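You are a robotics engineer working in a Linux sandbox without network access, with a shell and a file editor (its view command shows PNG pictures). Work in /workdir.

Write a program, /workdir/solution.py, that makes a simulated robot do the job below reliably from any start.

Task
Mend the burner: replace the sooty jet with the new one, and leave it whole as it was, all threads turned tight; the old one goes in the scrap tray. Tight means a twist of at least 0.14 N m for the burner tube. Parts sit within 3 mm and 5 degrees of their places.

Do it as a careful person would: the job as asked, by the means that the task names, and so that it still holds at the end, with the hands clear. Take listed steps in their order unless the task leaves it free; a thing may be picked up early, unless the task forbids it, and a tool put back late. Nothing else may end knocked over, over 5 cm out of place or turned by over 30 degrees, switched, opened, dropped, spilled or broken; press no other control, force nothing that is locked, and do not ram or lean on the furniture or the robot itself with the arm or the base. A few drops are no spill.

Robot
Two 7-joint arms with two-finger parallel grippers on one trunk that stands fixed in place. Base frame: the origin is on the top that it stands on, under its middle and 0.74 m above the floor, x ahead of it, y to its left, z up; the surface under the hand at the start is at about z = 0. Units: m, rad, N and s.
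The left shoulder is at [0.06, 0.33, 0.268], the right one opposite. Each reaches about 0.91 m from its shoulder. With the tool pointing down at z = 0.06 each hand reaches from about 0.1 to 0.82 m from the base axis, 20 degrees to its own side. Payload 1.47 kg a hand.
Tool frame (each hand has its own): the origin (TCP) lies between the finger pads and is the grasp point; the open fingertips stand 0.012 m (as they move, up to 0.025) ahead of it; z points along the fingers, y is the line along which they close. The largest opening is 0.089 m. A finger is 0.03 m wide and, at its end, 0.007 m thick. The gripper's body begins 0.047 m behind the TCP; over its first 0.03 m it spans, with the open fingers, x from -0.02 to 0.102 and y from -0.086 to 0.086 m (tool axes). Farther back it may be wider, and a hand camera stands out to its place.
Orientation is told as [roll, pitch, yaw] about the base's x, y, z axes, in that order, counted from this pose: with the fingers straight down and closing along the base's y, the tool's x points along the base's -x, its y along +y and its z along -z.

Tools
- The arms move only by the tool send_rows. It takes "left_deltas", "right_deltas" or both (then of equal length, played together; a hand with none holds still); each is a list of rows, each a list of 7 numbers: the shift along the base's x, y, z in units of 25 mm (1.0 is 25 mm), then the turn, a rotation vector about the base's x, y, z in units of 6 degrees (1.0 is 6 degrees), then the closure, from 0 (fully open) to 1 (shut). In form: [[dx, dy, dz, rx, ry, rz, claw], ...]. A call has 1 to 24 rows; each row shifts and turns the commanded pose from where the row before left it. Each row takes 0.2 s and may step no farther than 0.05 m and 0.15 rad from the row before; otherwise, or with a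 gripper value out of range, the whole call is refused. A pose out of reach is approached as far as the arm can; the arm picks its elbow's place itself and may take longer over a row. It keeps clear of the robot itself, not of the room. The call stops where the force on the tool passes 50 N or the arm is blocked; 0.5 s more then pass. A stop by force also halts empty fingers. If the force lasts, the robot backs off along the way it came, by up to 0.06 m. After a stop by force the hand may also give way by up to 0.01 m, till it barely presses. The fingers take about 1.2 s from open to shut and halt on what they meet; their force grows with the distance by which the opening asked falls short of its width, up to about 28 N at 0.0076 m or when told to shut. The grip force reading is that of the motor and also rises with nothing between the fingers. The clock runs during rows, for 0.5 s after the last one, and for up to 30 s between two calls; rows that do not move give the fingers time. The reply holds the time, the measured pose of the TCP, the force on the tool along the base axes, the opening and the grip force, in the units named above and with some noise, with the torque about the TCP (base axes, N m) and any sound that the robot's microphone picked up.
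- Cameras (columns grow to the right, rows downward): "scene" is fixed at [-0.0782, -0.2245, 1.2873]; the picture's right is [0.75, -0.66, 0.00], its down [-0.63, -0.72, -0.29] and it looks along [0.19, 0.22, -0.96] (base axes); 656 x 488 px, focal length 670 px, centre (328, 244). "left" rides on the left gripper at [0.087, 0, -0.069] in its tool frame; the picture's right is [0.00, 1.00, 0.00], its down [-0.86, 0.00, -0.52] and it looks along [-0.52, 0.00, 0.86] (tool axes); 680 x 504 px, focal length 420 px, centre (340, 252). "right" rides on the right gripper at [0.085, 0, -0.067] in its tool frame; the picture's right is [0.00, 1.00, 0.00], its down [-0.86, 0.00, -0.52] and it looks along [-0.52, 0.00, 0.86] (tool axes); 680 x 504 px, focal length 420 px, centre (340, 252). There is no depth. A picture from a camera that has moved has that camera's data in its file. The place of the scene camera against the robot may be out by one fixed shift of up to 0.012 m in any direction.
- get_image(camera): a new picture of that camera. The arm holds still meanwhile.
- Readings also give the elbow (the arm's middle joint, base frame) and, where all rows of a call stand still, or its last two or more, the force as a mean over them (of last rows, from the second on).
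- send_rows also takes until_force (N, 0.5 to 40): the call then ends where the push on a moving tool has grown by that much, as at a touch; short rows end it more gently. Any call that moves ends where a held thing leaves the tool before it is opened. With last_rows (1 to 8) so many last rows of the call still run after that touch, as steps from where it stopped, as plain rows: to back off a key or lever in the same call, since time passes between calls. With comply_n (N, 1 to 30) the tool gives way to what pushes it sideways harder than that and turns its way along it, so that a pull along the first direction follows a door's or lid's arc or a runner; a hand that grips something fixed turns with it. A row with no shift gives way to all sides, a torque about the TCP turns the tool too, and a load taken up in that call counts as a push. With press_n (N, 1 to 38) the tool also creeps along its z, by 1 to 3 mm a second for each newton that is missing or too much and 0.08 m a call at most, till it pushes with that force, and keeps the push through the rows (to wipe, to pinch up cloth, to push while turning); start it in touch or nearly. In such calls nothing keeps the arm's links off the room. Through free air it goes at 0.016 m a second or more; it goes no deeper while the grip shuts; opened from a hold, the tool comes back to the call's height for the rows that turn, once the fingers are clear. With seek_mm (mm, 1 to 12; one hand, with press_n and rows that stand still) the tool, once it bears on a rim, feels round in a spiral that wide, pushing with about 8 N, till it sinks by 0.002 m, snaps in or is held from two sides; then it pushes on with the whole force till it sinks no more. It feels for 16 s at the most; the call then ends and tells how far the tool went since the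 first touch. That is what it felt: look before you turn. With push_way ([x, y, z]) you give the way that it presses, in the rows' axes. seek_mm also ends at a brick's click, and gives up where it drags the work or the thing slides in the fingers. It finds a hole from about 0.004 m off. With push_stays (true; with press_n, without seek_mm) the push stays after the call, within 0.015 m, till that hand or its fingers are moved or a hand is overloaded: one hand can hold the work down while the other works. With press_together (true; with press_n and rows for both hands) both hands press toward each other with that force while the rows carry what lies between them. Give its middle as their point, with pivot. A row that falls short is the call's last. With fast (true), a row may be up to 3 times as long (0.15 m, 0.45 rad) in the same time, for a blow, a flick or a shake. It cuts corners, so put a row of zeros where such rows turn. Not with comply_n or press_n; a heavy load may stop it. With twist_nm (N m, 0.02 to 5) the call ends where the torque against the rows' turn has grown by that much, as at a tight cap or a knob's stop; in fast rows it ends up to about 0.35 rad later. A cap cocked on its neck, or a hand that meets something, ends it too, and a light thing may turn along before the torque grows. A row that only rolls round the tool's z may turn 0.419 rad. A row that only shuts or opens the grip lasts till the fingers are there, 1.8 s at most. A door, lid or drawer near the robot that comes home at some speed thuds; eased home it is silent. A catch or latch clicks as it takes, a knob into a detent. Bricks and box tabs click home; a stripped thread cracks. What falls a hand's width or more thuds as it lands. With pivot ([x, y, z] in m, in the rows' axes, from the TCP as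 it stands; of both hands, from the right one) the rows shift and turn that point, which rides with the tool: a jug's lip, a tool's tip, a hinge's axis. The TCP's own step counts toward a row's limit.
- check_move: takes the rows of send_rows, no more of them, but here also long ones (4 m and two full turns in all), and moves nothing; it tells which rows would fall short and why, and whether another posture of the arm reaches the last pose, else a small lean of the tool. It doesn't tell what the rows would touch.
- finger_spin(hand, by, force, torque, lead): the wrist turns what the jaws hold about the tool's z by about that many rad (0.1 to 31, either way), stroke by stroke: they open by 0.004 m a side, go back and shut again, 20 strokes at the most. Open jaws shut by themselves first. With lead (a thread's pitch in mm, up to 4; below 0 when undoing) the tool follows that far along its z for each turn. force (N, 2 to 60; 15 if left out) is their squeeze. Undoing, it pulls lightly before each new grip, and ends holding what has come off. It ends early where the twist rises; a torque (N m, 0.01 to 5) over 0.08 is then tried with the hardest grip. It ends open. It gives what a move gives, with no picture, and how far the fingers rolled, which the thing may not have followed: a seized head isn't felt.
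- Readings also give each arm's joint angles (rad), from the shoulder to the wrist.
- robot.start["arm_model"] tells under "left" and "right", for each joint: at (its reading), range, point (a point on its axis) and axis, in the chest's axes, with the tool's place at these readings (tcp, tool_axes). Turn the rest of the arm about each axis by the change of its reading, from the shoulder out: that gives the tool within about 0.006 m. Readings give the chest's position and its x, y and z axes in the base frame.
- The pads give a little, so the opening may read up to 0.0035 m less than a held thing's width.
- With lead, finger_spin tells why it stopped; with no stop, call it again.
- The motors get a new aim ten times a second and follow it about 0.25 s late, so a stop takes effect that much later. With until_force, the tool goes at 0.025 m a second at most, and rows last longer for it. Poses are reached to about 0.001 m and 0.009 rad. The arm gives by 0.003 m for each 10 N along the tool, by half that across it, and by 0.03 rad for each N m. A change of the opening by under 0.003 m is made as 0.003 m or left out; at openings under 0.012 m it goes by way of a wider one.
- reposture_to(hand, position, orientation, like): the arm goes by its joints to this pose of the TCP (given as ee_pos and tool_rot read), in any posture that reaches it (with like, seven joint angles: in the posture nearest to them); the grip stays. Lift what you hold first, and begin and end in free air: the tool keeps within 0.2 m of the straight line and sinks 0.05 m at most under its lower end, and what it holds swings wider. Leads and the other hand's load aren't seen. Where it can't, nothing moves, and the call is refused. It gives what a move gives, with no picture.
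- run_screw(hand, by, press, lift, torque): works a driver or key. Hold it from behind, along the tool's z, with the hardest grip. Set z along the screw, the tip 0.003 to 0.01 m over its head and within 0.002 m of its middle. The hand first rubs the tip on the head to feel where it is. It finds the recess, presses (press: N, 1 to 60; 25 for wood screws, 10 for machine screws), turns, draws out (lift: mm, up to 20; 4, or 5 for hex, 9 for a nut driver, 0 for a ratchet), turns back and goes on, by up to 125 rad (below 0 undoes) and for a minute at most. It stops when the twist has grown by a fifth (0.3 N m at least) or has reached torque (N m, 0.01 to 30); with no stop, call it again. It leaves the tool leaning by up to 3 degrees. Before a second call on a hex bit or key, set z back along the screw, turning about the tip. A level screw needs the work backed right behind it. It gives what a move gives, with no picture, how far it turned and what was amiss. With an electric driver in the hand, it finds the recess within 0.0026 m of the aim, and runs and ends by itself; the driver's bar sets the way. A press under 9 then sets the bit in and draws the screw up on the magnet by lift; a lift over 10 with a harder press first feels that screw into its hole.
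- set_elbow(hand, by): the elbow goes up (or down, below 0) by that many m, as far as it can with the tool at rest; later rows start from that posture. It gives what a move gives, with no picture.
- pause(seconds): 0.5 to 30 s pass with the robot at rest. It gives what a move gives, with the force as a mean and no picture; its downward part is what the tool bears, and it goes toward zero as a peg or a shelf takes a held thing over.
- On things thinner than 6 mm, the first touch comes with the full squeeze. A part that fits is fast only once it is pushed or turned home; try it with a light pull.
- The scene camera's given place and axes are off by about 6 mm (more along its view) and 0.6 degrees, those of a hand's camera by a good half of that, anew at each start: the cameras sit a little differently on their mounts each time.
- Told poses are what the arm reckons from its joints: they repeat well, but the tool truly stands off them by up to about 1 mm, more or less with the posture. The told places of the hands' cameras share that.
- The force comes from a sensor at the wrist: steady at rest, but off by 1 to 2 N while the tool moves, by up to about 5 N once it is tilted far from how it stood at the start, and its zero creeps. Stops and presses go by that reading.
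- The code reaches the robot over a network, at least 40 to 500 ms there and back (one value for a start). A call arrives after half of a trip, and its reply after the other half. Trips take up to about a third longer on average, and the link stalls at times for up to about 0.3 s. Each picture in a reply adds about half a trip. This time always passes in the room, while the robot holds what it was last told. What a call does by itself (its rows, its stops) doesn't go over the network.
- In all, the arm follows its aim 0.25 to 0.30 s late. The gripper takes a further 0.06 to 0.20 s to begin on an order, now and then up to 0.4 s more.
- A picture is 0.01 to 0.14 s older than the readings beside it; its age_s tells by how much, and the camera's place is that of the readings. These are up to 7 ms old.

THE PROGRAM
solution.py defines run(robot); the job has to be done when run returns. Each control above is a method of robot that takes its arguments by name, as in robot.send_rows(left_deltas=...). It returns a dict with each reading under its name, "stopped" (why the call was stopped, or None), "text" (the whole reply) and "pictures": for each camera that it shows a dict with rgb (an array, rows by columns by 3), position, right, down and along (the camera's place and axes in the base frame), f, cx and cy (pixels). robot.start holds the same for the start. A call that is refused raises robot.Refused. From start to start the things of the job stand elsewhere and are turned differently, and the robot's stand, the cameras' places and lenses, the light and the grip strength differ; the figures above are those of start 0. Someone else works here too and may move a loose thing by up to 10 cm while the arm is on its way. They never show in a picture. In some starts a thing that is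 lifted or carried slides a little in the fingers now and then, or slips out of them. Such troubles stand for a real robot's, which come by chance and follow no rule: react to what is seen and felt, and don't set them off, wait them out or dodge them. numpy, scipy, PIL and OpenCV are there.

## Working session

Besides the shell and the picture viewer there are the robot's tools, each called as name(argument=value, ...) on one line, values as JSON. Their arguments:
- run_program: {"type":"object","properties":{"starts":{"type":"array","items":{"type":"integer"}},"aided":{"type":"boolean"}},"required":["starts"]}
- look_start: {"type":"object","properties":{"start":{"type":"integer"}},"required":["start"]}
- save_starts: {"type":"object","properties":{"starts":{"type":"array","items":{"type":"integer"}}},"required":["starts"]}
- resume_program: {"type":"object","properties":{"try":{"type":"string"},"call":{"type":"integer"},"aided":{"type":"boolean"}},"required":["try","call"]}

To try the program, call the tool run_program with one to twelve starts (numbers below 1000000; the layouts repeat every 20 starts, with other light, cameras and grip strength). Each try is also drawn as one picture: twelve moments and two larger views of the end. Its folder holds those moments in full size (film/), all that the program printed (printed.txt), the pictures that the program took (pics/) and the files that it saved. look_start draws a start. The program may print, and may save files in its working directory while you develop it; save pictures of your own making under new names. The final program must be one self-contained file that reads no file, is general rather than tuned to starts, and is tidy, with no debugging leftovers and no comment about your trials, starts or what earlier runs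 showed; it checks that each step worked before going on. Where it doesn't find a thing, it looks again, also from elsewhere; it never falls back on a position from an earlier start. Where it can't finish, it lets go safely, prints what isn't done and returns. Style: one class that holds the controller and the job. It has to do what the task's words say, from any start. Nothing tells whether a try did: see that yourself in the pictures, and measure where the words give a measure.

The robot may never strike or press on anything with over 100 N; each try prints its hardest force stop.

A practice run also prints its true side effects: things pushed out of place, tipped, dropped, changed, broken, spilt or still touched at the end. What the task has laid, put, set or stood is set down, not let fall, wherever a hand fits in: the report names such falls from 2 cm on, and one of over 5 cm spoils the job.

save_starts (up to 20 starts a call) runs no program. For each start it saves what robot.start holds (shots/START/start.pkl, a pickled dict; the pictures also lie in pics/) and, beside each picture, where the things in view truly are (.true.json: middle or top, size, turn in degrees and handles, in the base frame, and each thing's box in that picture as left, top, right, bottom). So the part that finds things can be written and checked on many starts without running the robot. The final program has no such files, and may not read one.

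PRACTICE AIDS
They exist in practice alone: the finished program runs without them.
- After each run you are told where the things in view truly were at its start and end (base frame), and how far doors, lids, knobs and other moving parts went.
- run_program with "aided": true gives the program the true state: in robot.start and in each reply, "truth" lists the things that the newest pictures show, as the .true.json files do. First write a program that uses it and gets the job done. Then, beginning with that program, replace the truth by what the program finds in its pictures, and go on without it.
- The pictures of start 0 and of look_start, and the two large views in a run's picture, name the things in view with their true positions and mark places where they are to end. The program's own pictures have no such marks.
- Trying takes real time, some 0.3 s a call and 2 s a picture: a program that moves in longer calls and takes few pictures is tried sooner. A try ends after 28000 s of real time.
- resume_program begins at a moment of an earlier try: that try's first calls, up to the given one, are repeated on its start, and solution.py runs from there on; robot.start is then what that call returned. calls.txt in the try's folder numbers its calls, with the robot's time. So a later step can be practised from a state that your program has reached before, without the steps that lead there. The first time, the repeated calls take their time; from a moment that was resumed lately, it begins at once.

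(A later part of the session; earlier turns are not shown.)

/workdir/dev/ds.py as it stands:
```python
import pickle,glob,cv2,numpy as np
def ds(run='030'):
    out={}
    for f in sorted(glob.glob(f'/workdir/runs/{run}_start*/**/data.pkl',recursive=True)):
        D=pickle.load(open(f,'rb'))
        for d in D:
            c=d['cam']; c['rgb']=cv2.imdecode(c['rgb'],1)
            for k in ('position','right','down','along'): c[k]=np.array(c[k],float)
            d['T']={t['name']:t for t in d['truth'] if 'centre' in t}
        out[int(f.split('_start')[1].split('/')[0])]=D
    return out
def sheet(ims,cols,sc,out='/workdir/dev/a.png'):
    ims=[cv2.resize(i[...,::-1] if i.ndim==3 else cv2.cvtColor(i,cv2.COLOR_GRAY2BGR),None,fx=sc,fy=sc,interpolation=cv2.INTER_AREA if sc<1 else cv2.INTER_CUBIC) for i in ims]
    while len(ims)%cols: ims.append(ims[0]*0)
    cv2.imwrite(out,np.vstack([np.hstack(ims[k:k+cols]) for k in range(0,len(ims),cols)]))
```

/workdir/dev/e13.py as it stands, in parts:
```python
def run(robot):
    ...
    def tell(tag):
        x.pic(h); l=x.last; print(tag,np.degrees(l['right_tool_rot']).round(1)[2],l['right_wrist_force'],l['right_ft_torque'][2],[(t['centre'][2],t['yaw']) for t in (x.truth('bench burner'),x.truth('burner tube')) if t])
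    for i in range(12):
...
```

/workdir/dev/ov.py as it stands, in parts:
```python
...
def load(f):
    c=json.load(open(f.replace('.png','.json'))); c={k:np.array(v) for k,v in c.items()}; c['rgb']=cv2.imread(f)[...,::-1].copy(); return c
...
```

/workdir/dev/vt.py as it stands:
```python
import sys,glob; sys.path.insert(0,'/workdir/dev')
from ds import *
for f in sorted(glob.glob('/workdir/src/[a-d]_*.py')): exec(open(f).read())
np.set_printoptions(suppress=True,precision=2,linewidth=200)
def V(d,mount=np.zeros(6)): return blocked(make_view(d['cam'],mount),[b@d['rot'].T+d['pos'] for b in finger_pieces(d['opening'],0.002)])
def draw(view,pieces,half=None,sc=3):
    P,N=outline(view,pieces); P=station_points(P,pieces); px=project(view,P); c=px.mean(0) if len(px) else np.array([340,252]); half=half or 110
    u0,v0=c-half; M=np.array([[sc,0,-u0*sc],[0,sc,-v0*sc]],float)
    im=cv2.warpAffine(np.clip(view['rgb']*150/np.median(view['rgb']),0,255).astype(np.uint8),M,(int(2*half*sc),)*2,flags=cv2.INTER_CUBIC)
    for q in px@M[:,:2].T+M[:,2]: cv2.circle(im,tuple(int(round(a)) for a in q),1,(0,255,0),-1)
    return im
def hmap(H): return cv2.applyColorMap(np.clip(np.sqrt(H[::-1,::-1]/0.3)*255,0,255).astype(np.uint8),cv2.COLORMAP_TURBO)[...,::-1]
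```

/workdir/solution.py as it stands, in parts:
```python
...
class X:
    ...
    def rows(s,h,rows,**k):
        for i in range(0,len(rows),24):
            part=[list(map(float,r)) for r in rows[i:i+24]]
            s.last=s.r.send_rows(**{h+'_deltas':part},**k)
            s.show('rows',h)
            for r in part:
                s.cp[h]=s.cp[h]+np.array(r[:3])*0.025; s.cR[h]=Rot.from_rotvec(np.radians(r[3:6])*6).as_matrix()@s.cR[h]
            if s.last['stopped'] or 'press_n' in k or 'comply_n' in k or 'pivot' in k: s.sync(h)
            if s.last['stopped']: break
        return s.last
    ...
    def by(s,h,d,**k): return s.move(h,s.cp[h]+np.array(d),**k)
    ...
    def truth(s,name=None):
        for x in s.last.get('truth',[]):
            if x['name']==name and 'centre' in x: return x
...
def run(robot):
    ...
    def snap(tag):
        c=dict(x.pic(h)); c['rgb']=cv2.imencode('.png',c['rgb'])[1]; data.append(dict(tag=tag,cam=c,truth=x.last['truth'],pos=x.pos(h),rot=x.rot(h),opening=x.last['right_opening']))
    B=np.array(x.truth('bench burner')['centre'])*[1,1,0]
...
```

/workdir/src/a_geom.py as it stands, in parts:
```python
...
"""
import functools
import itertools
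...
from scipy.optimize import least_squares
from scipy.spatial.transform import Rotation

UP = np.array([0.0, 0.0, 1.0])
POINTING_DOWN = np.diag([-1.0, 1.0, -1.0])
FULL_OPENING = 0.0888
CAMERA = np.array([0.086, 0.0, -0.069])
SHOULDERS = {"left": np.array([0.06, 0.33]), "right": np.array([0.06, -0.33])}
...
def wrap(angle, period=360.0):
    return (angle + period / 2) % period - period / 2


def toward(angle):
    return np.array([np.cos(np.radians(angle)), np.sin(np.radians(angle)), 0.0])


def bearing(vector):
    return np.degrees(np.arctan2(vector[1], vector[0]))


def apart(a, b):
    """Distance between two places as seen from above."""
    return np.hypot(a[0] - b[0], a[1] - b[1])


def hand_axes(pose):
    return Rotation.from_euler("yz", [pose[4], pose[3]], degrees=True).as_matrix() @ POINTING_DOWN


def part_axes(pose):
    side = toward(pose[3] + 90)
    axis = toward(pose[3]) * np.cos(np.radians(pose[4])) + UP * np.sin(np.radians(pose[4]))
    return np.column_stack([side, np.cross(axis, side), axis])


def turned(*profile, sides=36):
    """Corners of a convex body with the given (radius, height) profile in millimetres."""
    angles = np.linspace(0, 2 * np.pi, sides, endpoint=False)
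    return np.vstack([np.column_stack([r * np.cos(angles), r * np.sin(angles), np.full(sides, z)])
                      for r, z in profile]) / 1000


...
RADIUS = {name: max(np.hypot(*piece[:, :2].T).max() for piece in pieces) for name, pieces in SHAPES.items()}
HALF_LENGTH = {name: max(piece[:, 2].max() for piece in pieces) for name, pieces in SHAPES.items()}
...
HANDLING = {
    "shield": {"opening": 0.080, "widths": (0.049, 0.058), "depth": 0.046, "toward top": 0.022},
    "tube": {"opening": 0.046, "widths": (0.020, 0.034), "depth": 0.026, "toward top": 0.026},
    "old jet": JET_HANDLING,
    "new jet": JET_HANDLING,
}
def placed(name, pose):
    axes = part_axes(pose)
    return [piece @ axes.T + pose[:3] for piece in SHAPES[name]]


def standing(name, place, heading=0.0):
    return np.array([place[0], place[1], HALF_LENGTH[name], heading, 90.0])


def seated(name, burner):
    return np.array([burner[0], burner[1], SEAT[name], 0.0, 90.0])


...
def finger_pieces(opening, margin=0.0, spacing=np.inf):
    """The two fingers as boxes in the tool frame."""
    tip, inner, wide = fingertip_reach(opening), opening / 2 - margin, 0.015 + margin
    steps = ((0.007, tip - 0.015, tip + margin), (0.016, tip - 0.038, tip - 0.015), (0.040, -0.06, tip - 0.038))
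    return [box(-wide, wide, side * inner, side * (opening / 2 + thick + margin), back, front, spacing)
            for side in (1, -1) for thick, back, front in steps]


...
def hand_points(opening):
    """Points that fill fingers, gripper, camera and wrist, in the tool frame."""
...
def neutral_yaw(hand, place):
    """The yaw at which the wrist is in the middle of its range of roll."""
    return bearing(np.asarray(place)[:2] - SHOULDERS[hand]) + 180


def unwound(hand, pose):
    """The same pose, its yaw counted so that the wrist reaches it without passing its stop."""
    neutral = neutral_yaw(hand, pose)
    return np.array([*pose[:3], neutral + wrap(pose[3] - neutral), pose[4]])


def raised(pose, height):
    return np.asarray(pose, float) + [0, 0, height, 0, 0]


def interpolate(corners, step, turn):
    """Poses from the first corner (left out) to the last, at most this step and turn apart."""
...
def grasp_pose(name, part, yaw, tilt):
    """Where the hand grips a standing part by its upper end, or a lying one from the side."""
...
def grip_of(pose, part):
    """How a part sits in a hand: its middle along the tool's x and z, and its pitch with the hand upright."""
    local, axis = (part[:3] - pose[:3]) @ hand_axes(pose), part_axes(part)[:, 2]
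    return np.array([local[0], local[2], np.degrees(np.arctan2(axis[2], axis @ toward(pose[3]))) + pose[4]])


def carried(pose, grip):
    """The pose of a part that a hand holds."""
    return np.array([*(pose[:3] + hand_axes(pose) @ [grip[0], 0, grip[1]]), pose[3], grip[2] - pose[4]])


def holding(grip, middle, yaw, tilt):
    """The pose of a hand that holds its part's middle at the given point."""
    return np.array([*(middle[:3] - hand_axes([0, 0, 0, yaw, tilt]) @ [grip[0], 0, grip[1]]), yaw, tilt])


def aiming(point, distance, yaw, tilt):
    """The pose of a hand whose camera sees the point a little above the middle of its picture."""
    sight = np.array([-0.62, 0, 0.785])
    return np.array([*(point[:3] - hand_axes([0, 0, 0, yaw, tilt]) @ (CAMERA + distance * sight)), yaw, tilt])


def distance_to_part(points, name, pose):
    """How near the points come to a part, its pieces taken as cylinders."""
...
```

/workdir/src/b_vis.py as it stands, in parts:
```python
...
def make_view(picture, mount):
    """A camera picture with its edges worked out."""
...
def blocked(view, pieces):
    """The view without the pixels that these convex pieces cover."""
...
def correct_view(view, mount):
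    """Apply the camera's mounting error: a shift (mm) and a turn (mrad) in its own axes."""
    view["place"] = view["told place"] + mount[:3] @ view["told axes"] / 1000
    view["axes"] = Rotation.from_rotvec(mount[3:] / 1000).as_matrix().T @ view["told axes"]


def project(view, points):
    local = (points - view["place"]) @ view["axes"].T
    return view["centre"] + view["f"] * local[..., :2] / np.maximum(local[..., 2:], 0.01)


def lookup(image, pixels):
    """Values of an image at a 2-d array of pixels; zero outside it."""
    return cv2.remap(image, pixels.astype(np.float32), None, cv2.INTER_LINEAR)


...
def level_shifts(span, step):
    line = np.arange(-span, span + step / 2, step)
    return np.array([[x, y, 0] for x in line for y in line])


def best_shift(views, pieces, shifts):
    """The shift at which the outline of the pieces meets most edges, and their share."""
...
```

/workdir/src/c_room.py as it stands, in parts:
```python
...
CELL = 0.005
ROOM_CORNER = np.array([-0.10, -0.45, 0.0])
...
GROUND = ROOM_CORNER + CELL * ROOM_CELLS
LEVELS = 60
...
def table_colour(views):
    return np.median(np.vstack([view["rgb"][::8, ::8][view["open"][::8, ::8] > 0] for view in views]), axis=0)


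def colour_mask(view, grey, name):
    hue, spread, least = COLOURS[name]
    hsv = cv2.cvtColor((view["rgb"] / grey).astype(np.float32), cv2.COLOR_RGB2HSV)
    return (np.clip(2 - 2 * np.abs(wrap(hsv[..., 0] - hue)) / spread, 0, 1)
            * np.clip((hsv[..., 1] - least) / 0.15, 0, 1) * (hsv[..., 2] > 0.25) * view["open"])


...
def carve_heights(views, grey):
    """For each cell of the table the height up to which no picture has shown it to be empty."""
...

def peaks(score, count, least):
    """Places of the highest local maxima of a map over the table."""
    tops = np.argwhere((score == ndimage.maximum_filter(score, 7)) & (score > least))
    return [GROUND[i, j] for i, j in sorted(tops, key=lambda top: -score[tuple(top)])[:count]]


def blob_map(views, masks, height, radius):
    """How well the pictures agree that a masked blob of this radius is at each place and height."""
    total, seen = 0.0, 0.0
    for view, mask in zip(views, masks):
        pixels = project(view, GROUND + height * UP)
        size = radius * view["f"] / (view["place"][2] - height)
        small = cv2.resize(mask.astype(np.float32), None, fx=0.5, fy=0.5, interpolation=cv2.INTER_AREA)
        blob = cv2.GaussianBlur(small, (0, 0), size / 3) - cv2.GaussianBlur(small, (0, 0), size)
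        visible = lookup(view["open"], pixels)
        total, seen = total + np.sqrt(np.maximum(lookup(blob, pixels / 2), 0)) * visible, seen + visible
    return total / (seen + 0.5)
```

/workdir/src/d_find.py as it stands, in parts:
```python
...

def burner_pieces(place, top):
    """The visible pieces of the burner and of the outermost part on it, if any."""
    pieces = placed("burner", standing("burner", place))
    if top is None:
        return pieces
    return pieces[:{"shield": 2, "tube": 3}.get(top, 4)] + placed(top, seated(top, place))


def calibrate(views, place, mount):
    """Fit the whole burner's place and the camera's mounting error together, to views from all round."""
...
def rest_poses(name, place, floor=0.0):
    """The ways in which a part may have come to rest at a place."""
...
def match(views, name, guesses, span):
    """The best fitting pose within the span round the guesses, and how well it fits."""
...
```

View /workdir/dev/a.png

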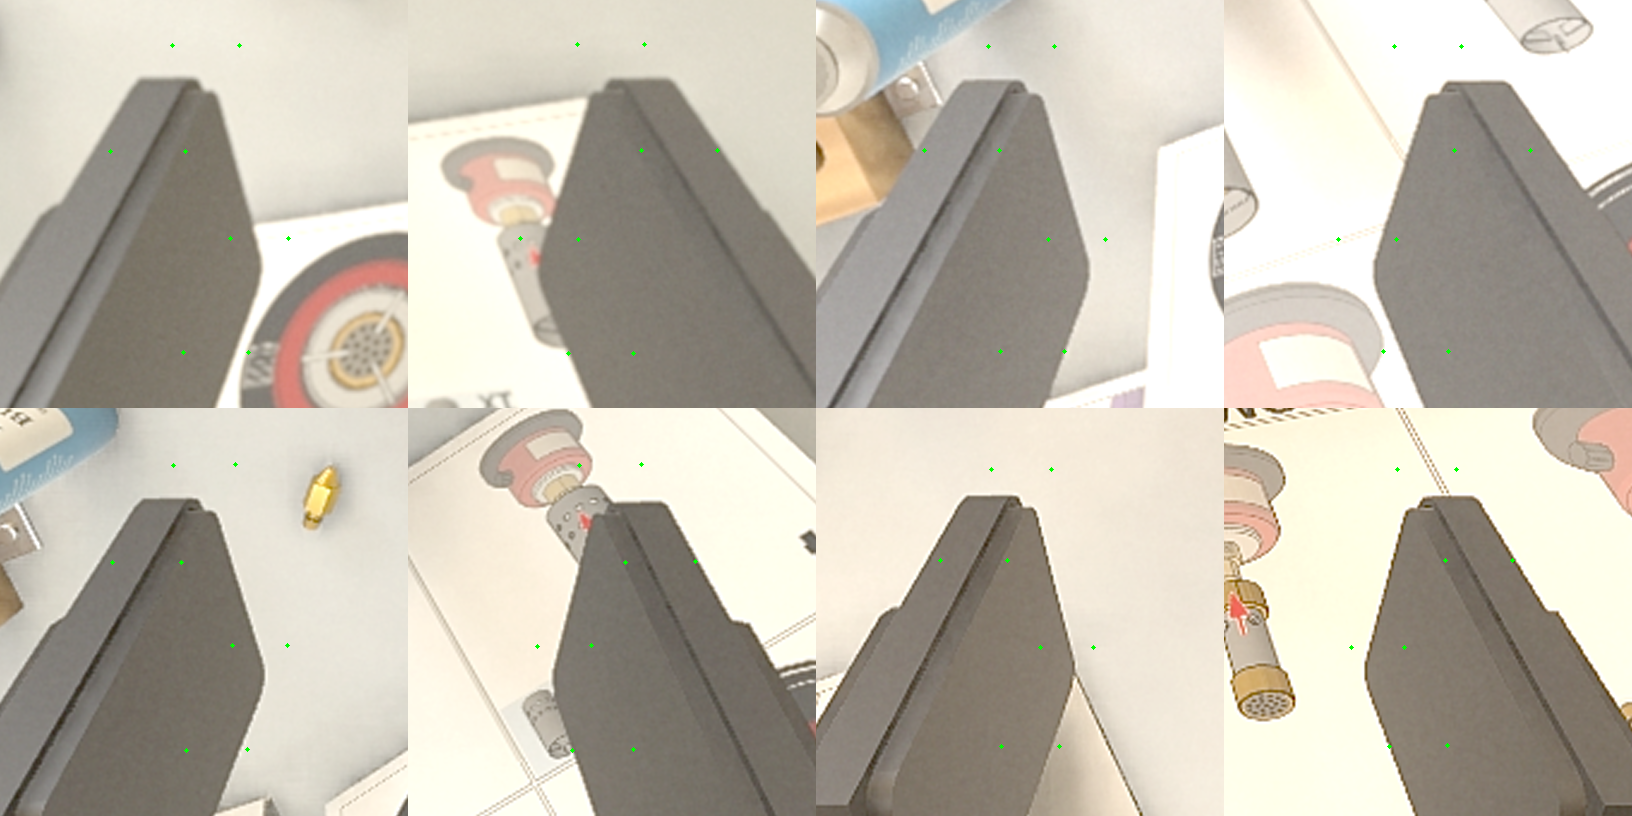

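```bash
cd /workdir; cat > /tmp/t.py <<'E'
import sys,time; sys.path.insert(0,'/workdir/dev')
from vt import *
D=ds('030'); M=pickle.load(open('dev/X030.pkl','rb'))
for s,L in D.items():
    B,m=M[s]; W=[V(d,m) for d in L]; grey=table_colour(W[:5]); T={}
    for d in L: T.update(d['T'])
    J=np.array(T['new jet']['centre']); obs=[]; ob2=[]
    for w,d in zip(W,L):
        u,v=project(w,J)
        if 30<u<650 and 30<v<470 and w['open'][int(v)-20:int(v)+20,int(u)-20:int(u)+20].all():
            k=int(0.02*420/np.linalg.norm(J-w['place'])); u0,v0=max(int(u)-k,0),max(int(v)-k,0)
            mk=colour_mask(w,grey,'new jet')[v0:v0+2*k,u0:u0+2*k]>0.3
            if mk.sum()>60 and not (mk[0].any() or mk[-1].any() or mk[:,0].any() or mk[:,-1].any()):
                c=np.array(ndimage.center_of_mass(ndimage.binary_fill_holes(mk)))[::-1]+[u0,v0]; obs.append((w,c))
                if 'new jet' in d['T'] and d['T']['new jet'].get('box'): b=np.array(d['T']['new jet']['box']); ob2.append((w,(b[:2]+b[2:])/2-0.5))
    o=[]
    for O in (obs,ob2):
        r=least_squares(lambda p:np.concatenate([project(w,p)-c for w,c in O]),J,loss='soft_l1'); o+=[len(O),(r.x-J)*1000,np.abs(r.fun).mean().round(2)]
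    t=T['scrap tray']; p,q=fit(W[:9],lambda v:placed('tray',v),[*t['centre'],t['yaw'],90],[.003,.003,.005,3,0])
    print(s,*o,'tray',(p[:3]-t['centre'])*1000,round(q,2),'mount z',((m[:3]@np.array([[0,1,0],[-.86,0,-.52],[-.52,0,.86]]))).round(1))
E
python /tmp/t.py
```

```text
Traceback (most recent call last):
  File "/tmp/t.py", line 18, in <module>
    r=least_squares(lambda p:np.concatenate([project(w,p)-c for w,c in O]),J,loss='soft_l1'); o+=[len(O),(r.x-J)*1000,np.abs(r.fun).mean().round(2)]
  File "/tmp/t.py", line 18, in <lambda>
    r=least_squares(lambda p:np.concatenate([project(w,p)-c for w,c in O]),J,loss='soft_l1'); o+=[len(O),(r.x-J)*1000,np.abs(r.fun).mean().round(2)]
                             ~~~~~~~~~~~~~~^^^^^^^^^^^^^^^^^^^^^^^^^^^^^^^
ValueError: need at least one array to concatenate
```

```bash
cd /workdir; sed -i 's/for O in (obs,ob2):/for O in (obs,):/' /tmp/t.py; python /tmp/t.py; python - <<'E'
import sys; sys.path.insert(0,'/workdir/dev')
from ds import *
print(ds('030')[101][1]['truth'][:3])
E
```

```text
101 5 [-0.51 -1.73  1.57] 0.44 tray [-0.06  0.38  0.53] 0.51 mount z [-2.5 -2.9 -0.8]
102 8 [0.22 0.73 1.48] 0.51 tray [0.38 1.01 0.32] 0.55 mount z [-0.8  2.8 -3.4]
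104 6 [-0.68  1.37  3.67] 0.57 tray [1.31 1.49 0.79] 0.51 mount z [-2.2  2.6 -2.6]
106 3 [-0.74  0.53  2.38] 0.59 tray [-0.16  3.08  0.58] 0.55 mount z [-3.7 -1.9 -1.1]
109 8 [ 0.34 -0.4   1.23] 0.72 tray [1.14 0.27 1.45] 0.51 mount z [-2.1 -1.8  0.7]
110 4 [-0.05 -1.37  2.53] 0.47 tray [0.91 0.13 0.31] 0.56 mount z [ 2.6  4.3 -6.4]
113 9 [-0.21 -1.09  1.43] 0.58 tray [-0.55 -0.31 -0.73] 0.56 mount z [  3.1  -1.5 -11.1]
118 6 [ 2.34 -0.74 -0.43] 1.52 tray [ 0.25  2.16 -0.2 ] 0.55 mount z [-0.4  1.6 -4. ]
[{'name': 'wind shield', 'centre': [0.335, 0.045, 0.109], 'size': [0.055, 0.055, 0.102], 'yaw': -90.0, 'tilt': 0, 'foot_top_z': [0.058, 0.16]}, {'name': 'new jet', 'centre': [0.343, -0.051, 0.006], 'size': [0.012, 0.014, 0.03], 'yaw': -127.0, 'tilt': 90, 'foot_top_z': [0.0, 0.012]}, {'name': 'burner tube', 'centre': [0.335, 0.045, 0.104], 'size': [0.032, 0.032, 0.08], 'yaw': -90.0, 'tilt': 0, 'foot_top_z': [0.064, 0.144]}]
```

```bash
cd /workdir; cat >> src/d_find.py <<'E'


def brightness(view, points):
    """Relative brightness of the picture at a 2-d array of points, and where they are in view."""
    pixels = project(view, points)
    return np.log(lookup(view["rgb"], pixels).mean(2) + 10), lookup(view["open"], pixels) > 0


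def vane_bearing(views, shield):
    """The direction of one of the three vanes in the top of a standing shield."""
    angles = np.arange(0, 360, 1.5)
    top = shield[:3] + UP * HALF_LENGTH["shield"]
    spokes = np.array([[top + radius * toward(angle) for radius in np.linspace(0.012, 0.024, 7)] for angle in angles])
    across = np.array([0.0022 * toward(angle + 90) for angle in angles])[:, None]
    ridge = np.zeros(len(angles))
    for view in views:
        (left, _), (middle, seen), (right, _) = (brightness(view, spokes + side * across) for side in (-1, 0, 1))
        ridge += (np.clip(middle - np.maximum(left, right), -0.1, 0.4) * seen).mean(1)
    return angles[ndimage.gaussian_filter1d(ridge.reshape(3, -1).sum(0), 1, mode="wrap").argmax()]


def flipped(pose):
    return pose + [0, 0, 0, 180, 0] if abs(pose[4]) < 45 else pose * [1, 1, 1, 1, -1]


def foot_evidence(views, grey, name, pose):
    """How well the pictures agree with the pose as to which end of the part is its foot."""
    total = 0.0
    for view in views:
        if name == "new jet":
            brass = colour_mask(view, grey, name)
            shape = np.zeros(brass.shape, np.uint8)
            for piece in placed(name, pose):
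                corners = np.round(project(view, piece) * 16).astype(np.int32)
                cv2.fillConvexPoly(shape, cv2.convexHull(corners), 1, shift=4)
            total += ((2 * brass - 1) * shape * view["open"]).sum()
        elif name in AIR_HOLES:
            radius, low, high = AIR_HOLES[name]
            axes = part_axes(pose)
            band = turned(*[(radius, z) for z in np.linspace(low, high, 12)], sides=90).reshape(12, 90, 3)
            points = band @ axes.T + pose[:3]
            sight = view["place"] - points
            facing = (sight * (band * [1, 1, 0] @ axes.T)).sum(2) > 0.4 * radius / 1000 * np.linalg.norm(sight, axis=2)
            light, seen = brightness(view, points)
            total += (np.abs(light - np.median(light, axis=0)) * facing * seen.all(0)).sum()
    return total
E
python - <<'E'
s=open('/workdir/src/d_find.py').read()
s=s.replace('''def burner_pieces''','''# Shield and tube have air holes near the foot: the radius of that band and where it begins and ends (mm).
AIR_HOLES = {"shield": (27.4, -42, -16), "tube": (12.2, -21, -6)}


def burner_pieces''',1)
open('/workdir/src/d_find.py','w').write(s)
E
cat > src/e_job.py <<'E'


# ---------------------------------------------------------------------------------------------
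# The robot and its job

# Poses from which the right hand's camera looks over the table, above everything on it.
SURVEY = [(0.30, -0.22, 0.33, -30, 20), (0.30, 0.02, 0.33, -20, 20), (0.26, 0.25, 0.33, -40, 20),
          (0.18, 0.17, 0.33, -110, 20), (0.22, -0.06, 0.33, -110, 20), (0.52, -0.12, 0.33, 180, 15),
          (0.47, 0.15, 0.33, -160, 20)]
PARKED = {"left": (0.25, 0.58, 0.33, -127, 0), "right": (0.33, -0.36, 0.33, 180, 0)}
YAWS = range(0, 360, 30)
LEAST_QUALITY = {"burner": 0.42, "tray": 0.38, "shield": 0.33, "tube": 0.36, "old jet": 0.36, "new jet": 0.36}
TIGHT_TORQUE = 0.25
TRIES = 8


class Setback(Exception):
    """A step went wrong and may be tried again, once the parts named have been found anew."""

    def __init__(self, what, *parts):
        super().__init__(what)
        self.parts = parts


class BurnerRepair:
    """The right hand does the work and carries the camera; the left one holds the burner down."""

    def __init__(self, robot):
        self.robot, self.state = robot, robot.start
        self.aim, self.aim_axes = {}, {}
        self.opening = dict.fromkeys(SHOULDERS, FULL_OPENING)
        for hand in SHOULDERS:
            self.sync(hand)
        self.mount, self.grey = np.zeros(6), None
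        self.heights = self.room = None
        self.parts = {}
        self.fitted = ["old jet", "tube", "shield"]
        self.held = self.holder = self.grip = None
        self.vanes = None
        self.kept_free = np.zeros((0, 3))

    # -- Moving ---------------------------------------------------------------------------------

    def sync(self, hand):
        """Take the measured pose of the hand as its commanded one."""
        self.aim[hand], self.aim_axes[hand] = self.measured(hand)

    def measured(self, hand):
        place = np.array(self.state[f"{hand}_ee_pos"])
        axes = Rotation.from_euler("xyz", self.state[f"{hand}_tool_rot"]).as_matrix() @ POINTING_DOWN
        roll = np.degrees(self.state[f"{hand}_joint angles"][6]) * (1 if hand == "left" else -1)
        about = neutral_yaw(hand, place) + roll
        yaw = about + wrap(bearing(axes[:, 1]) - 90 - about)
        return np.array([*place, yaw, np.degrees(np.arctan2(axes[2, 0], -axes[2, 2]))]), axes

    def row(self, hand, shift=(0, 0, 0), turn=(0, 0, 0)):
        return [*(np.array(shift) / 0.025).tolist(), *(np.array(turn) / 6).tolist(),
                float(1 - self.opening[hand] / FULL_OPENING)]

    def rows_along(self, hand, path):
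        rows, place, axes = [], self.aim[hand][:3], self.aim_axes[hand]
        for pose in path:
            turn = Rotation.from_matrix(hand_axes(pose) @ axes.T).as_rotvec(degrees=True)
            rows.append(self.row(hand, pose[:3] - place, turn))
            place, axes = pose[:3], hand_axes(pose)
        return rows

    def send(self, hand, rows, **options):
        """Play the rows and tell whether they all ran. Losing the held part is a setback."""
        self.state = self.robot.send_rows(**{f"{hand}_deltas": rows}, **options)
        if self.held and not self.grips(self.holder, self.held):
            lost, self.held = self.held, None
            self.sync(hand)
            raise Setback(f"the {lost} slipped out of the fingers", lost)
        return not self.state["stopped"]

    def grips(self, hand, name):
        least, most = HANDLING[name]["widths"]
        return least < self.state[f"{hand}_opening"] < most and "left the tool" not in self.state["text"]

    def follow(self, hand, goals, step=0.04, **options):
        """Go straight from goal to goal, and tell whether the hand has arrived."""
        brisk = not options and not self.held and self.aim[hand][2] > 0.2 and min(goal[2] for goal in goals) > 0.2
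        path = interpolate([self.aim[hand], *goals], step, 15 if brisk else 7.5)
        for first in range(0, len(path), 24):
            part = path[first:first + 24]
            ran = self.send(hand, self.rows_along(hand, part), **({"fast": True} if brisk else options))
            self.aim[hand], self.aim_axes[hand] = part[-1], hand_axes(part[-1])
            gap = self.measured(hand)[0] - part[-1]
            if not ran or np.linalg.norm(gap[:3]) > 0.012 or np.abs(gap[3:]).max() > 6:
                self.sync(hand)
                return False
        return True

    def move(self, hand, *goals, step=0.04):
        if not self.follow(hand, goals, step):
            raise Setback(f"the {hand} hand did not get where it was sent")

    def feel(self, hand, goal, force=3.0, step=0.004):
        """Go gently toward the goal until something is touched; returns the distance left."""
        self.follow(hand, [goal], step, until_force=force)
        return np.linalg.norm((goal - self.aim[hand])[:3])

    def roll(self, angle, rate=22.0, **options):
        """Turn the right hand about its own axis, anticlockwise as seen from above."""
        count = int(np.ceil(abs(angle) / rate))
        turn = -self.aim_axes["right"][:, 2] * angle / count
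        ran = self.send("right", [self.row("right", turn=turn)] * count, **options)
        self.sync("right")
        return ran

    def press(self, force, seconds=1.0, **options):
        """Press straight down with the right hand, giving way sideways."""
        options = options or {"comply_n": 2}
        self.send("right", [self.row("right")] * round(seconds / 0.2), press_n=force, push_way=[0, 0, -1], **options)
        self.sync("right")

    def set_opening(self, hand, opening):
        self.opening[hand] = opening
        self.send(hand, [self.row(hand)])

    def release(self, hand, opening):
        self.held = None
        self.set_opening(hand, opening)
        self.sync(hand)

    # -- Keeping clear --------------------------------------------------------------------------

    def gap(self, points, ignore=()):
        """How near the points come to anything that stands on the table."""
        cells = np.clip(np.round((points - ROOM_CORNER) / CELL).astype(int), 0, np.array(self.room.shape) - 1)
        return min([self.room[tuple(cells.T)].min()] + [distance_to_part(points, name, pose)
                   for name, pose in self.everything().items() if name not in ignore and name != self.held])

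    def everything(self):
        return {**self.parts, **{name: seated(name, self.parts["burner"]) for name in self.fitted}}

    def clearance(self, path, opening, ignore=(), loaded=False):
        """How near a hand, and what it holds, comes to the table's things along the path."""
        shape = hand_points(opening)
        points = np.array([shape @ hand_axes(pose).T + pose[:3] for pose in path])
        over_table = points[:, shape[:, 2] < -0.02, 2].min()
        points = [points.reshape(-1, 3)]
        if loaded:
            points += [np.vstack(placed(self.held, carried(pose, self.grip))) for pose in path]
        return min(over_table, self.gap(np.vstack(points), ignore))

    def route(self, hand, goal):
        """The lowest way up, across and down to the goal that is clear of everything."""
        start, loaded = self.aim[hand], self.holder == hand and self.held is not None
        opening = HANDLING[self.held]["opening"] if loaded else max(self.opening[hand], 0.028)
        for height in np.arange(max(start[2], goal[2]), 0.40, 0.01):
            corners = [raised(start, height - start[2]), raised(goal, height - goal[2])]
            across = [corners[0], *interpolate(corners, 0.012, 8)]
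            if height > 0.03 and (self.room is None or self.clearance(across, opening, loaded=loaded) > 0.014):
                break
        else:
            corners = [raised(start, 0.40 - start[2]), raised(goal, 0.40 - goal[2])]
        return [*corners, goal]

    def travel(self, hand, goal):
        self.move(hand, *self.route(hand, unwound(hand, goal)))

    def in_reach(self, hand, corners):
        path = interpolate([self.aim[hand], *corners], 0.12, 40)[:24]
        return "every row is in reach" in self.robot.check_move(**{f"{hand}_deltas": self.rows_along(hand, path)})["text"]

    def choose(self, hand, poses, opening, hover=0.0, ignore=(), costs=None, least=0.002):
        """The best of the poses that is clear, also from the hover height down, and in reach."""
        ranked = []
        for index, pose in enumerate(poses):
            pose = unwound(hand, pose)
            twist = abs(pose[3] - neutral_yaw(hand, pose))
            room = self.clearance([raised(pose, up) for up in (0, 0.02, 0.05, 0.1)], opening, ignore)
            if twist < 168 and room > least:
                effort = abs(pose[3] - self.aim[hand][3]) + 4 * max(twist - 130, 0) + (costs[index] if costs else 0)
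                ranked.append((effort + 20000 * max(0.015 - room, 0), index, pose))
        for _, _, pose in sorted(ranked)[:14]:
            if self.in_reach(hand, [*self.route(hand, raised(pose, hover)), pose]):
                return pose
        return None

    def free_spots(self, radius, near):
        """Bare places with room for a thing of this radius that leave the later steps their room."""
        ground = GROUND[::3, ::3].reshape(-1, 3)
        taken = [GROUND[self.heights > 0], self.kept_free] + [
            np.vstack(placed(name, pose)) for name, pose in self.everything().items() if name != self.held]
        taken.append(np.array([pose[:3] for name, pose in self.parts.items() if name != self.held]))
        room = cKDTree(np.vstack(taken)[:, :2]).query(ground[:, :2])[0] - radius
        ground, room = ground[room > 0.008], room[room > 0.008]
        awkward = np.maximum(0.28 - np.linalg.norm(ground[:, :2] - SHOULDERS["right"], axis=1), 0)
        cost = np.linalg.norm(ground - near[:3] * [1, 1, 0], axis=1) + 5 * np.maximum(0.035 - room, 0) + 3 * awkward
        spots = []
        for spot in ground[np.argsort(cost)]:
            if all(apart(spot, other) > 0.04 for other in spots):
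                spots.append(spot)
            if len(spots) == 6:
                break
        return spots

    # -- Looking --------------------------------------------------------------------------------

    def look(self):
        """A picture from the right hand, its fingers masked."""
        view = make_view(self.robot.get_image(camera="right")["pictures"]["right"], self.mount)
        pose, axes = self.measured("right")
        fingers = finger_pieces(self.state["right_opening"], margin=0.0 if self.held else 0.002)
        view["load"] = placed(self.held, carried(pose, self.grip)) if self.held and self.holder == "right" else []
        return blocked(view, [piece @ axes.T + pose[:3] for piece in fingers])

    def unhidden(self, views, name, place):
        """The views without what hides the named part: the held one and those nearer the camera."""
        own = ["burner", *self.fitted] if name == "burner" or name in self.fitted else [name]
        result = []
        for view in views:
            distance = np.linalg.norm(place[:3] - view["place"])
            pieces = [piece for other, pose in self.everything().items() if other not in (*own, self.held, "tray")
                      and apart(pose, place) > RADIUS[other] and np.linalg.norm(pose[:3] - view["place"]) < distance
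                      for piece in placed(other, pose)]
            result.append(blocked(view, pieces + view["load"]))
        return result

    def look_over_table(self):
        views = []
        for pose in sorted(SURVEY, key=SURVEY.index, reverse=self.aim["right"][3] < 260):
            pose = unwound("right", np.array(pose, float))
            if not self.held or self.clearance([pose], FULL_OPENING, loaded=True) > 0.01:
                self.travel("right", pose)
                views.append(self.look())
        return views

    def look_at(self, name, place, count=2):
        """Close pictures of a place, from different sides."""
        views, yaws = [], []
        near = 0.15 if "jet" in name else 0.22
        for _ in range(count):
            poses, costs = [], []
            for yaw, tilt, distance in itertools.product(YAWS, (10, 30), (near, near + 0.07, near + 0.15)):
                pose = aiming(place, distance, yaw, tilt)
                camera = pose[:3] + hand_axes(pose) @ CAMERA
                sight = place[:3] + np.linspace(0.25, 1, 20)[:, None] * (camera - place[:3])
                if (all(abs(wrap(yaw - other)) > 50 for other in yaws) and self.gap(sight, self.own(name)) > 0.004
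                        and (not self.held or self.clearance([pose], FULL_OPENING, loaded=True) > 0.015)):
                    poses.append(pose)
                    costs.append(1500 * distance)
            pose = self.choose("right", poses, FULL_OPENING, costs=costs, least=0.012)
            if pose is not None:
                self.travel("right", pose)
                views.append(self.look())
                yaws.append(pose[3])
        return views

    def own(self, name):
        return ("burner", *self.fitted) if name == "burner" or name in self.fitted else (name,)

    def confirm(self, name, views, span=0.008):
        """Check that a part still is about where it was, and note its exact pose."""
        if name == "burner" or name in self.fitted:
            name, top = "burner", self.fitted[-1] if self.fitted else None
            pose, views = self.parts[name], self.unhidden(views, name, self.parts[name])
            shift, _ = best_shift(views, burner_pieces(pose, top), level_shifts(span, 0.001))
            pose, quality = fit(views, lambda values: burner_pieces(values, top), pose + [*shift, 0, 0],
                                [0.003, 0.003, 0, 0, 0])
        else:
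            pose = self.parts[name]
            turns = (-10, 0, 10) if name == "tray" or abs(pose[4]) < 45 else (0,)
            pose, quality = match(self.unhidden(views, name, pose), name, [pose + [0, 0, 0, t, 0] for t in turns], span)
        self.note("confirm", name, pose, quality, views)
        if quality < LEAST_QUALITY[name]:
            raise Setback(f"the {name} is not where it was", name)
        self.parts[name] = pose

    def check_grip(self, view):
        """See how the held part sits in the fingers now."""
        pose = self.measured("right")[0]
        axes = hand_axes(pose)
        slides = np.array([[x, 0, z] for x in np.arange(-0.010, 0.0101, 0.001) for z in np.arange(-0.003, 0.0161, 0.001)])
        pieces = placed(self.held, carried(pose, self.grip))
        _, unmoved = best_shift([view], pieces, slides[np.linalg.norm(slides, axis=1) < 0.0015] @ axes.T)
        shift, share = best_shift([view], pieces, slides @ axes.T)
        start = self.grip + ([shift @ axes[:, 0], shift @ axes[:, 2], 0] if share > 1.15 * unmoved else 0)
        grip, quality = fit([view], lambda values: placed(self.held, carried(pose, values)), start, [0.0005, 0.0005, 1])
        self.note("grip", self.held, carried(pose, grip), quality, [view], before=carried(pose, self.grip))
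        if quality > 0.25:
            self.grip = grip

    def height_in_seat(self, name, views):
        """How far above its seat in the burner the pictures show a part, and how well it fits there."""
        pose = seated(name, self.parts["burner"])
        views = self.unhidden(views, name, pose)
        shift, _ = best_shift(views, placed(name, pose), np.arange(-0.003, 0.02, 0.0005)[:, None] * UP)
        found, quality = fit(views, lambda values: placed(name, values), pose + [*shift, 0, 0], [0, 0, 0.002, 0, 0], (3, 2))
        self.note("seat", name, found, quality, views)
        return found[2] - pose[2], quality

    def find(self, name, views=None):
        """Search the table for a part, and make sure of it from close by."""
        last = self.parts.pop(name, None) if name != "burner" else self.parts[name]
        for _ in range(2):
            views = views or self.look_over_table()
            for rough in self.likely_poses(name, views)[:3]:
                self.parts[name] = rough
                close = self.look_at(name, rough)
                if name == "burner":
                    with contextlib.suppress(Setback):
                        return self.confirm(name, close)
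                    continue
                floor = rough[2] - rest_poses(name, rough)[0 if abs(rough[4]) < 45 else -1][2]
                close = self.unhidden(close, name, rough)
                pose, quality = match(close, name, rest_poses(name, rough, floor), 0.008)
                self.note("find", name, pose, quality, close)
                if quality > LEAST_QUALITY[name]:
                    if name != "tray":
                        pose = max((pose, flipped(pose)), key=lambda end: foot_evidence(close, self.grey, name, end))
                    self.parts[name] = match(close, name, [pose], 0.002)[0]
                    return None
                del self.parts[name]
            views = None
        if name == "burner":
            self.parts[name] = last
        raise Setback(f"the {name} was not found", name)

    def coloured_places(self, name, views, height):
        radius = min(1.5 * RADIUS[name], 0.042)
        score = blob_map(views, [colour_mask(view, self.grey, name) for view in views], height, radius)
        if self.heights is not None:
            score *= self.heights < 0.06
        return peaks(score, 4, 0.15)

    def likely_poses(self, name, views):
        """Rough poses at which the part may be, the best first."""
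        if name == "burner":
            top = self.fitted[-1] if self.fitted else None
            found = [(best_shift(views, burner_pieces(place, top), level_shifts(0.03, 0.002)), place)
                     for place in self.coloured_places(name, views, 0.04)]
            return [standing(name, place + shift) for (shift, _), place in sorted(found, key=lambda entry: -entry[0][1])]
        if name == "new jet":
            return [rest_poses(name, place)[0] for place in self.coloured_places(name, views, 0.006)]
        if name == "tray":
            starts = [(place, 0.0, 0.012) for place in self.coloured_places(name, views, 0.01)]
        else:
            starts = [(place, 0.0, HALF_LENGTH[name]) for place in self.new_things(views)]
        found = [match(self.unhidden(views, name, place), name, rest_poses(name, place, floor), span)
                 for place, floor, span in starts]
        return [pose for pose, _ in sorted(found, key=lambda entry: -entry[1])]

    def new_things(self, views):
        """Places where something unknown stands on what was bare table."""
        new = (carve_heights(views, self.grey) > 0) & ~ndimage.binary_dilation(self.heights > 0)
        new &= ~footprints(self.everything())
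        labels, count = ndimage.label(ndimage.binary_dilation(new, iterations=2))
        islands = [GROUND[new & (labels == label)] for label in range(1, count + 1)]
        return [island.mean(0) for island in sorted(islands, key=len, reverse=True)[:6]]

    def note(self, *what, **more):
        pass

    # -- Handling -------------------------------------------------------------------------------

    def pick(self, name, ways, hand="right"):
        """Grip a part in the best of the (yaw, tilt) ways; False if none of them is possible."""
        part, opening = self.everything()[name], HANDLING[name]["opening"]
        hover = HANDLING[name]["depth"] + 0.022
        grasp = self.choose(hand, [grasp_pose(name, part, *way) for way in ways], opening, hover, self.own(name),
                            costs=[ways.index(way) if abs(part[4]) < 45 else 0 for way in ways])
        if grasp is None:
            return False
        self.opening[hand] = opening
        self.travel(hand, raised(grasp, hover))
        if hand == "right":
            self.confirm(name, [self.look()])
            now = self.everything()[name]
            grasp = grasp_pose(name, now, grasp[3] + wrap(now[3] - part[3]), grasp[4])
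            part = now
        self.close_on(name, part, grasp, hand)
        return True

    def close_on(self, name, part, grasp, hand="right"):
        """Go down round a part and shut the fingers on it."""
        self.move(hand, raised(grasp, HANDLING[name]["depth"] + 0.008))
        left = self.feel(hand, grasp, step=0.005)
        if left > 0.003:
            raise Setback(f"the fingers met something on the way down to the {name}", self.own(name)[0])
        if left > 0:
            self.move(hand, raised(self.aim[hand], 0.001))
        self.set_opening(hand, 0.0)
        if not self.grips(hand, name):
            self.release(hand, HANDLING[name]["opening"])
            raise Setback(f"the fingers missed the {name}", self.own(name)[0])
        self.held, self.holder, self.grip = name, hand, grip_of(self.measured(hand)[0], part)

    def set_down(self, placements):
        """Set the held part down in the best of the (spot, yaw, tilt) ways, and let go of it."""
        name, hand = self.held, self.holder
        opening = HANDLING[name]["opening"]
        poses = [self.resting(*placement) for placement in placements]
        goal = self.choose(hand, poses, opening, 0.025, costs=[8.0 * index for index in range(len(poses))])
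        if goal is None:
            raise Setback(f"there is no room to set the {name} down")
        self.travel(hand, raised(goal, 0.025))
        if self.feel(hand, raised(goal, -0.006), force=2.5, step=0.003) == 0:
            raise Setback(f"the {name} did not meet the table")
        self.parts[name] = carried(self.aim[hand], self.grip)
        self.parts[name] = min(rest_poses(name, self.parts[name]),
                               key=lambda pose: -part_axes(pose)[:, 2] @ part_axes(self.parts[name])[:, 2])
        self.release(hand, opening)
        self.move(hand, raised(self.aim[hand], HANDLING[name]["depth"] + 0.022))
        if hand == "right":
            self.confirm(name, [self.look()], span=0.014)

    def resting(self, spot, yaw, tilt):
        """The hand's pose in which the held part, or else a fingertip, just touches the table at the spot."""
        pose = holding(self.grip, spot, yaw, tilt)
        tips = np.vstack(finger_pieces(2 * RADIUS[self.held])) @ hand_axes(pose).T + pose[:3]
        return raised(pose, -np.vstack([*placed(self.held, carried(pose, self.grip)), tips])[:, 2].min())

    def take_to_stand(self, name):
        """Grip a part such that the hand can hold it upright, first laying it anew if need be."""
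        for _ in range(4):
            heading, pitch = self.parts[name][3:]
            if pitch > 45 and self.pick(name, [(yaw, 0) for yaw in YAWS]):
                return
            if abs(pitch) < 45 and self.pick(name, [(heading, 45), (heading, 55)]):
                return
            self.lay_anew(name)
        raise Setback(f"the {name} cannot be taken", name)

    def lay_anew(self, name):
        """Lay a part where, and pointing as, the slanted right hand can take it."""
        heading, pitch = self.parts[name][3:]
        if abs(pitch) < 45:
            ways = [(heading + turn, tilt) for tilt in (0, 15, -15, 30) for turn in (0, 180)]
        else:
            ways = [(yaw, tilt) for tilt in ((0, 15, -15) if pitch > 0 else (-30,)) for yaw in YAWS]
        if not self.pick(name, ways):
            self.park("right")
            if not self.pick(name, ways, "left"):
                raise Setback(f"neither hand gets at the {name}", name)
        hand = self.holder
        tilt = self.aim[hand][4] if pitch > -45 else 55
        placements = []
        for spot in self.free_spots(HALF_LENGTH[name] + 0.03, self.parts["burner"]):
            for yaw in YAWS:
                part = carried(self.resting(spot, yaw, tilt), self.grip)
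                part = min(rest_poses(name, part), key=lambda pose: -part_axes(pose)[:, 2] @ part_axes(part)[:, 2])
                grasp = unwound("right", grasp_pose(name, part, part[3], 45 if pitch < 45 else 0))
                if (self.clearance([grasp], HANDLING[name]["opening"]) > 0.012
                        and abs(grasp[3] - neutral_yaw("right", grasp)) < 110):
                    placements.append((spot, yaw, tilt))
        self.set_down(placements)
        if hand == "left":
            self.park("left")
            self.confirm(name, self.look_at(name, self.parts[name], 1), span=0.014)

    def stand_aside(self):
        """Stand the held part on a free spot near the burner."""
        tilt = self.grip[2] - 90
        yaws = [self.aim["right"][3] + turn for turn in range(0, 360, 45)]
        spots = self.free_spots(RADIUS[self.held] + 0.015, self.parts["burner"])
        self.set_down([(spot, yaw, tilt) for spot in spots for yaw in yaws])

    def take_from_above(self, name):
        """Grip a standing shield or tube with an upright hand, standing it up first if it has fallen."""
        while not self.held or abs(self.grip[2] - 90) > 15:
            if self.held:
                self.stand_aside()
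            self.take_to_stand(name)

    def line_up(self, yaws, hover):
        """Hold the part upright over its seat in the burner; returns the hand's pose at the seat."""
        name = self.held

        def seat(yaw):
            return holding(self.grip, seated(name, self.parts["burner"]), yaw, self.grip[2] - 90)

        goal = self.choose("right", [seat(yaw) for yaw in yaws], HANDLING[name]["opening"], hover,
                           self.own("burner"), least=-0.005)
        if goal is None:
            raise Setback(f"the {name} cannot be brought over the burner")
        self.travel("right", raised(goal, hover))
        view, before = self.look(), self.parts["burner"]
        self.check_grip(view)
        view["load"] = placed(name, carried(self.aim["right"], self.grip))
        self.confirm("burner", [view])
        if abs(goal[4]) > 20 and apart(before, self.parts["burner"]) < 0.003:
            self.parts["burner"] = before
        self.move("right", raised(seat(goal[3]), hover))
        return seat(goal[3])

    def park(self, hand):
        self.travel(hand, np.array(PARKED[hand], float))

    # -- The steps of the job -------------------------------------------------------------------

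    def survey(self):
        """Find the burner, true up the camera on it, map the table, and find the tray and the new jet."""
        self.room = self.heights = None
        for hand in SHOULDERS:
            self.move(hand, raised(self.aim[hand], max(0.34 - self.aim[hand][2], 0)))
        self.park("left")
        views = self.look_over_table()
        self.grey = table_colour(views)
        found = [calibrate(views, place, self.mount) for place in self.coloured_places("burner", views, 0.04)]
        burner, mount, quality = max(found, key=lambda entry: entry[2], default=(None, None, 0))
        self.note("survey", "burner", burner, quality, views)
        if quality < LEAST_QUALITY["burner"]:
            raise Setback("the burner was not found")
        self.parts = {"burner": burner}
        self.map_table(views, mount)
        views += self.look_at("burner", burner + [0, 0, 0.05, 0, 0], count=3)
        self.parts["burner"], mount, quality = calibrate(views, burner, self.mount)
        self.note("calibrated", "burner", self.parts["burner"], quality, views)
        if quality < LEAST_QUALITY["burner"]:
            raise Setback("the burner has moved")
        self.map_table(views, mount)
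        self.vanes = vane_bearing(views[-3:], seated("shield", self.parts["burner"]))
        for name in ("tray", "new jet"):
            poses = self.likely_poses(name, views)
            if not poses:
                raise Setback(f"the {name} was not found")
            self.parts[name] = poses[0]
        self.map_table(views, mount)
        self.keep_room_free()

    def map_table(self, views, mount):
        """Work out how far each point over the table is from anything but the parts of the job."""
        self.mount = mount
        for view in views:
            correct_view(view, mount)
        self.heights = carve_heights(views, self.grey)
        self.heights[footprints(self.parts)] = 0
        solid = self.heights[..., None] > CELL * np.arange(LEVELS + 12)
        solid[:, np.flatnonzero((self.heights == 0).any(0))[-1]:] = False
        self.room = ndimage.distance_transform_edt(~solid, CELL) - CELL / 2

    def keep_room_free(self):
        """Note where the hands will have to be low later on, so that nothing is set down there."""
        burner = self.parts["burner"]
        inserting = [holding([-0.009, 0.022], seated("new jet", burner), yaw, -45) for yaw in (95, 115, 135)]
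        poses = [self.holding_down(95), max(inserting, key=lambda pose: self.clearance([pose], 0.028, self.own("burner")))]
        points = np.vstack([hand_points(FULL_OPENING) @ hand_axes(pose).T + pose[:3] for pose in poses])
        self.kept_free = points[points[:, 2] < 0.125]

    def holding_down(self, side):
        """The left hand's pose round the burner's body, coming from that side."""
        middle = self.parts["burner"][:3] + 0.008 * toward(side) + 0.002 * UP
        return holding([0.015, 0.017], middle, side + 180, -42)

    def take_off_shield(self):
        if "shield" in self.fitted:
            if not self.pick("shield", [(yaw, 0) for yaw in YAWS]):
                raise Setback("the hand does not get at the shield")
            self.fitted.remove("shield")
        if self.held:
            self.stand_aside()

    def roll_range(self):
        """The least and greatest yaw between which the hand can turn over the tube."""
        grasp = grasp_pose("tube", seated("tube", self.parts["burner"]), 0, 0)
        yaws = neutral_yaw("right", grasp) + np.arange(-132, 133, 12)
        clear = [self.clearance([grasp + [0, 0, 0, yaw, 0]], HANDLING["tube"]["opening"], self.own("burner")) > 0.004
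                 for yaw in yaws]
        labels, count = ndimage.label(clear)
        if not count:
            raise Setback("the hand does not get at the tube")
        return yaws[labels == np.bincount(labels)[1:].argmax() + 1][[0, -1]]

    def regrip_tube(self, yaw):
        """Take a new grip on the tube in the burner, at the start of a stroke."""
        self.release("right", HANDLING["tube"]["opening"])
        self.roll(yaw - self.aim["right"][3])
        self.confirm("burner", [self.look()], span=0.004)
        self.move("right", grasp_pose("tube", seated("tube", self.parts["burner"]), yaw, 0))
        self.set_opening("right", 0.0)
        self.held = "tube"

    def take_off_tube(self):
        if "tube" in self.fitted:
            low, high = self.roll_range()
            if not self.pick("tube", [(low, 0)]):
                raise Setback("the hand does not get at the tube")
            for _ in range(int(2400 / (high - low + 1)) + 1):
                self.press(10)
                self.roll(high - low, press_n=10, comply_n=2)
                self.press(1)
                if self.feel("right", raised(self.aim["right"], 0.010), force=4.5, step=0.002) == 0:
                    break
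                self.regrip_tube(low)
            else:
                raise Setback("the tube does not come off")
            self.grip = grip_of(self.aim["right"], raised(seated("tube", self.parts["burner"]), 0.014))
            self.fitted.remove("tube")
        if self.held:
            self.stand_aside()

    def pull_old_jet(self):
        """Draw the jet out of its socket while the left hand holds the burner down."""
        sides = sorted(range(70, 125, 10), key=lambda side: abs(side - 95) / 2000 - min(
            self.clearance([self.holding_down(side)], FULL_OPENING, self.own("burner")), 0.012))
        jet, opening = seated("old jet", self.parts["burner"]), HANDLING["old jet"]["opening"]
        for side in sides:
            grasps = [grasp_pose("old jet", jet, side + turn, -12) for turn in (0, 15)]
            grasp = self.choose("right", grasps, opening, 0.08, self.own("burner"), least=-0.005)
            if grasp is not None:
                break
        else:
            raise Setback("the hand does not get at the old jet")
        self.opening["right"] = opening
        self.travel("right", raised(grasp, 0.08))

        def behind(distance):
            pose = unwound("left", self.holding_down(side))
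            return pose - [*hand_axes(pose)[:, 2] * distance, 0, 0]

        self.opening["left"] = FULL_OPENING
        self.travel("left", behind(0.16))
        try:
            self.move("left", behind(0.07))
            self.confirm("burner", [self.look()])
            self.move("left", behind(0.025))
            if self.feel("left", behind(0), force=4, step=0.005) > 0.004:
                raise Setback("the left hand met something on its way to the burner", "burner")
            self.set_opening("left", 0.0)
            if not 0.070 < self.state["left_opening"] < 0.083:
                raise Setback("the left hand missed the burner", "burner")
            self.move("right", raised(grasp, 0.04))
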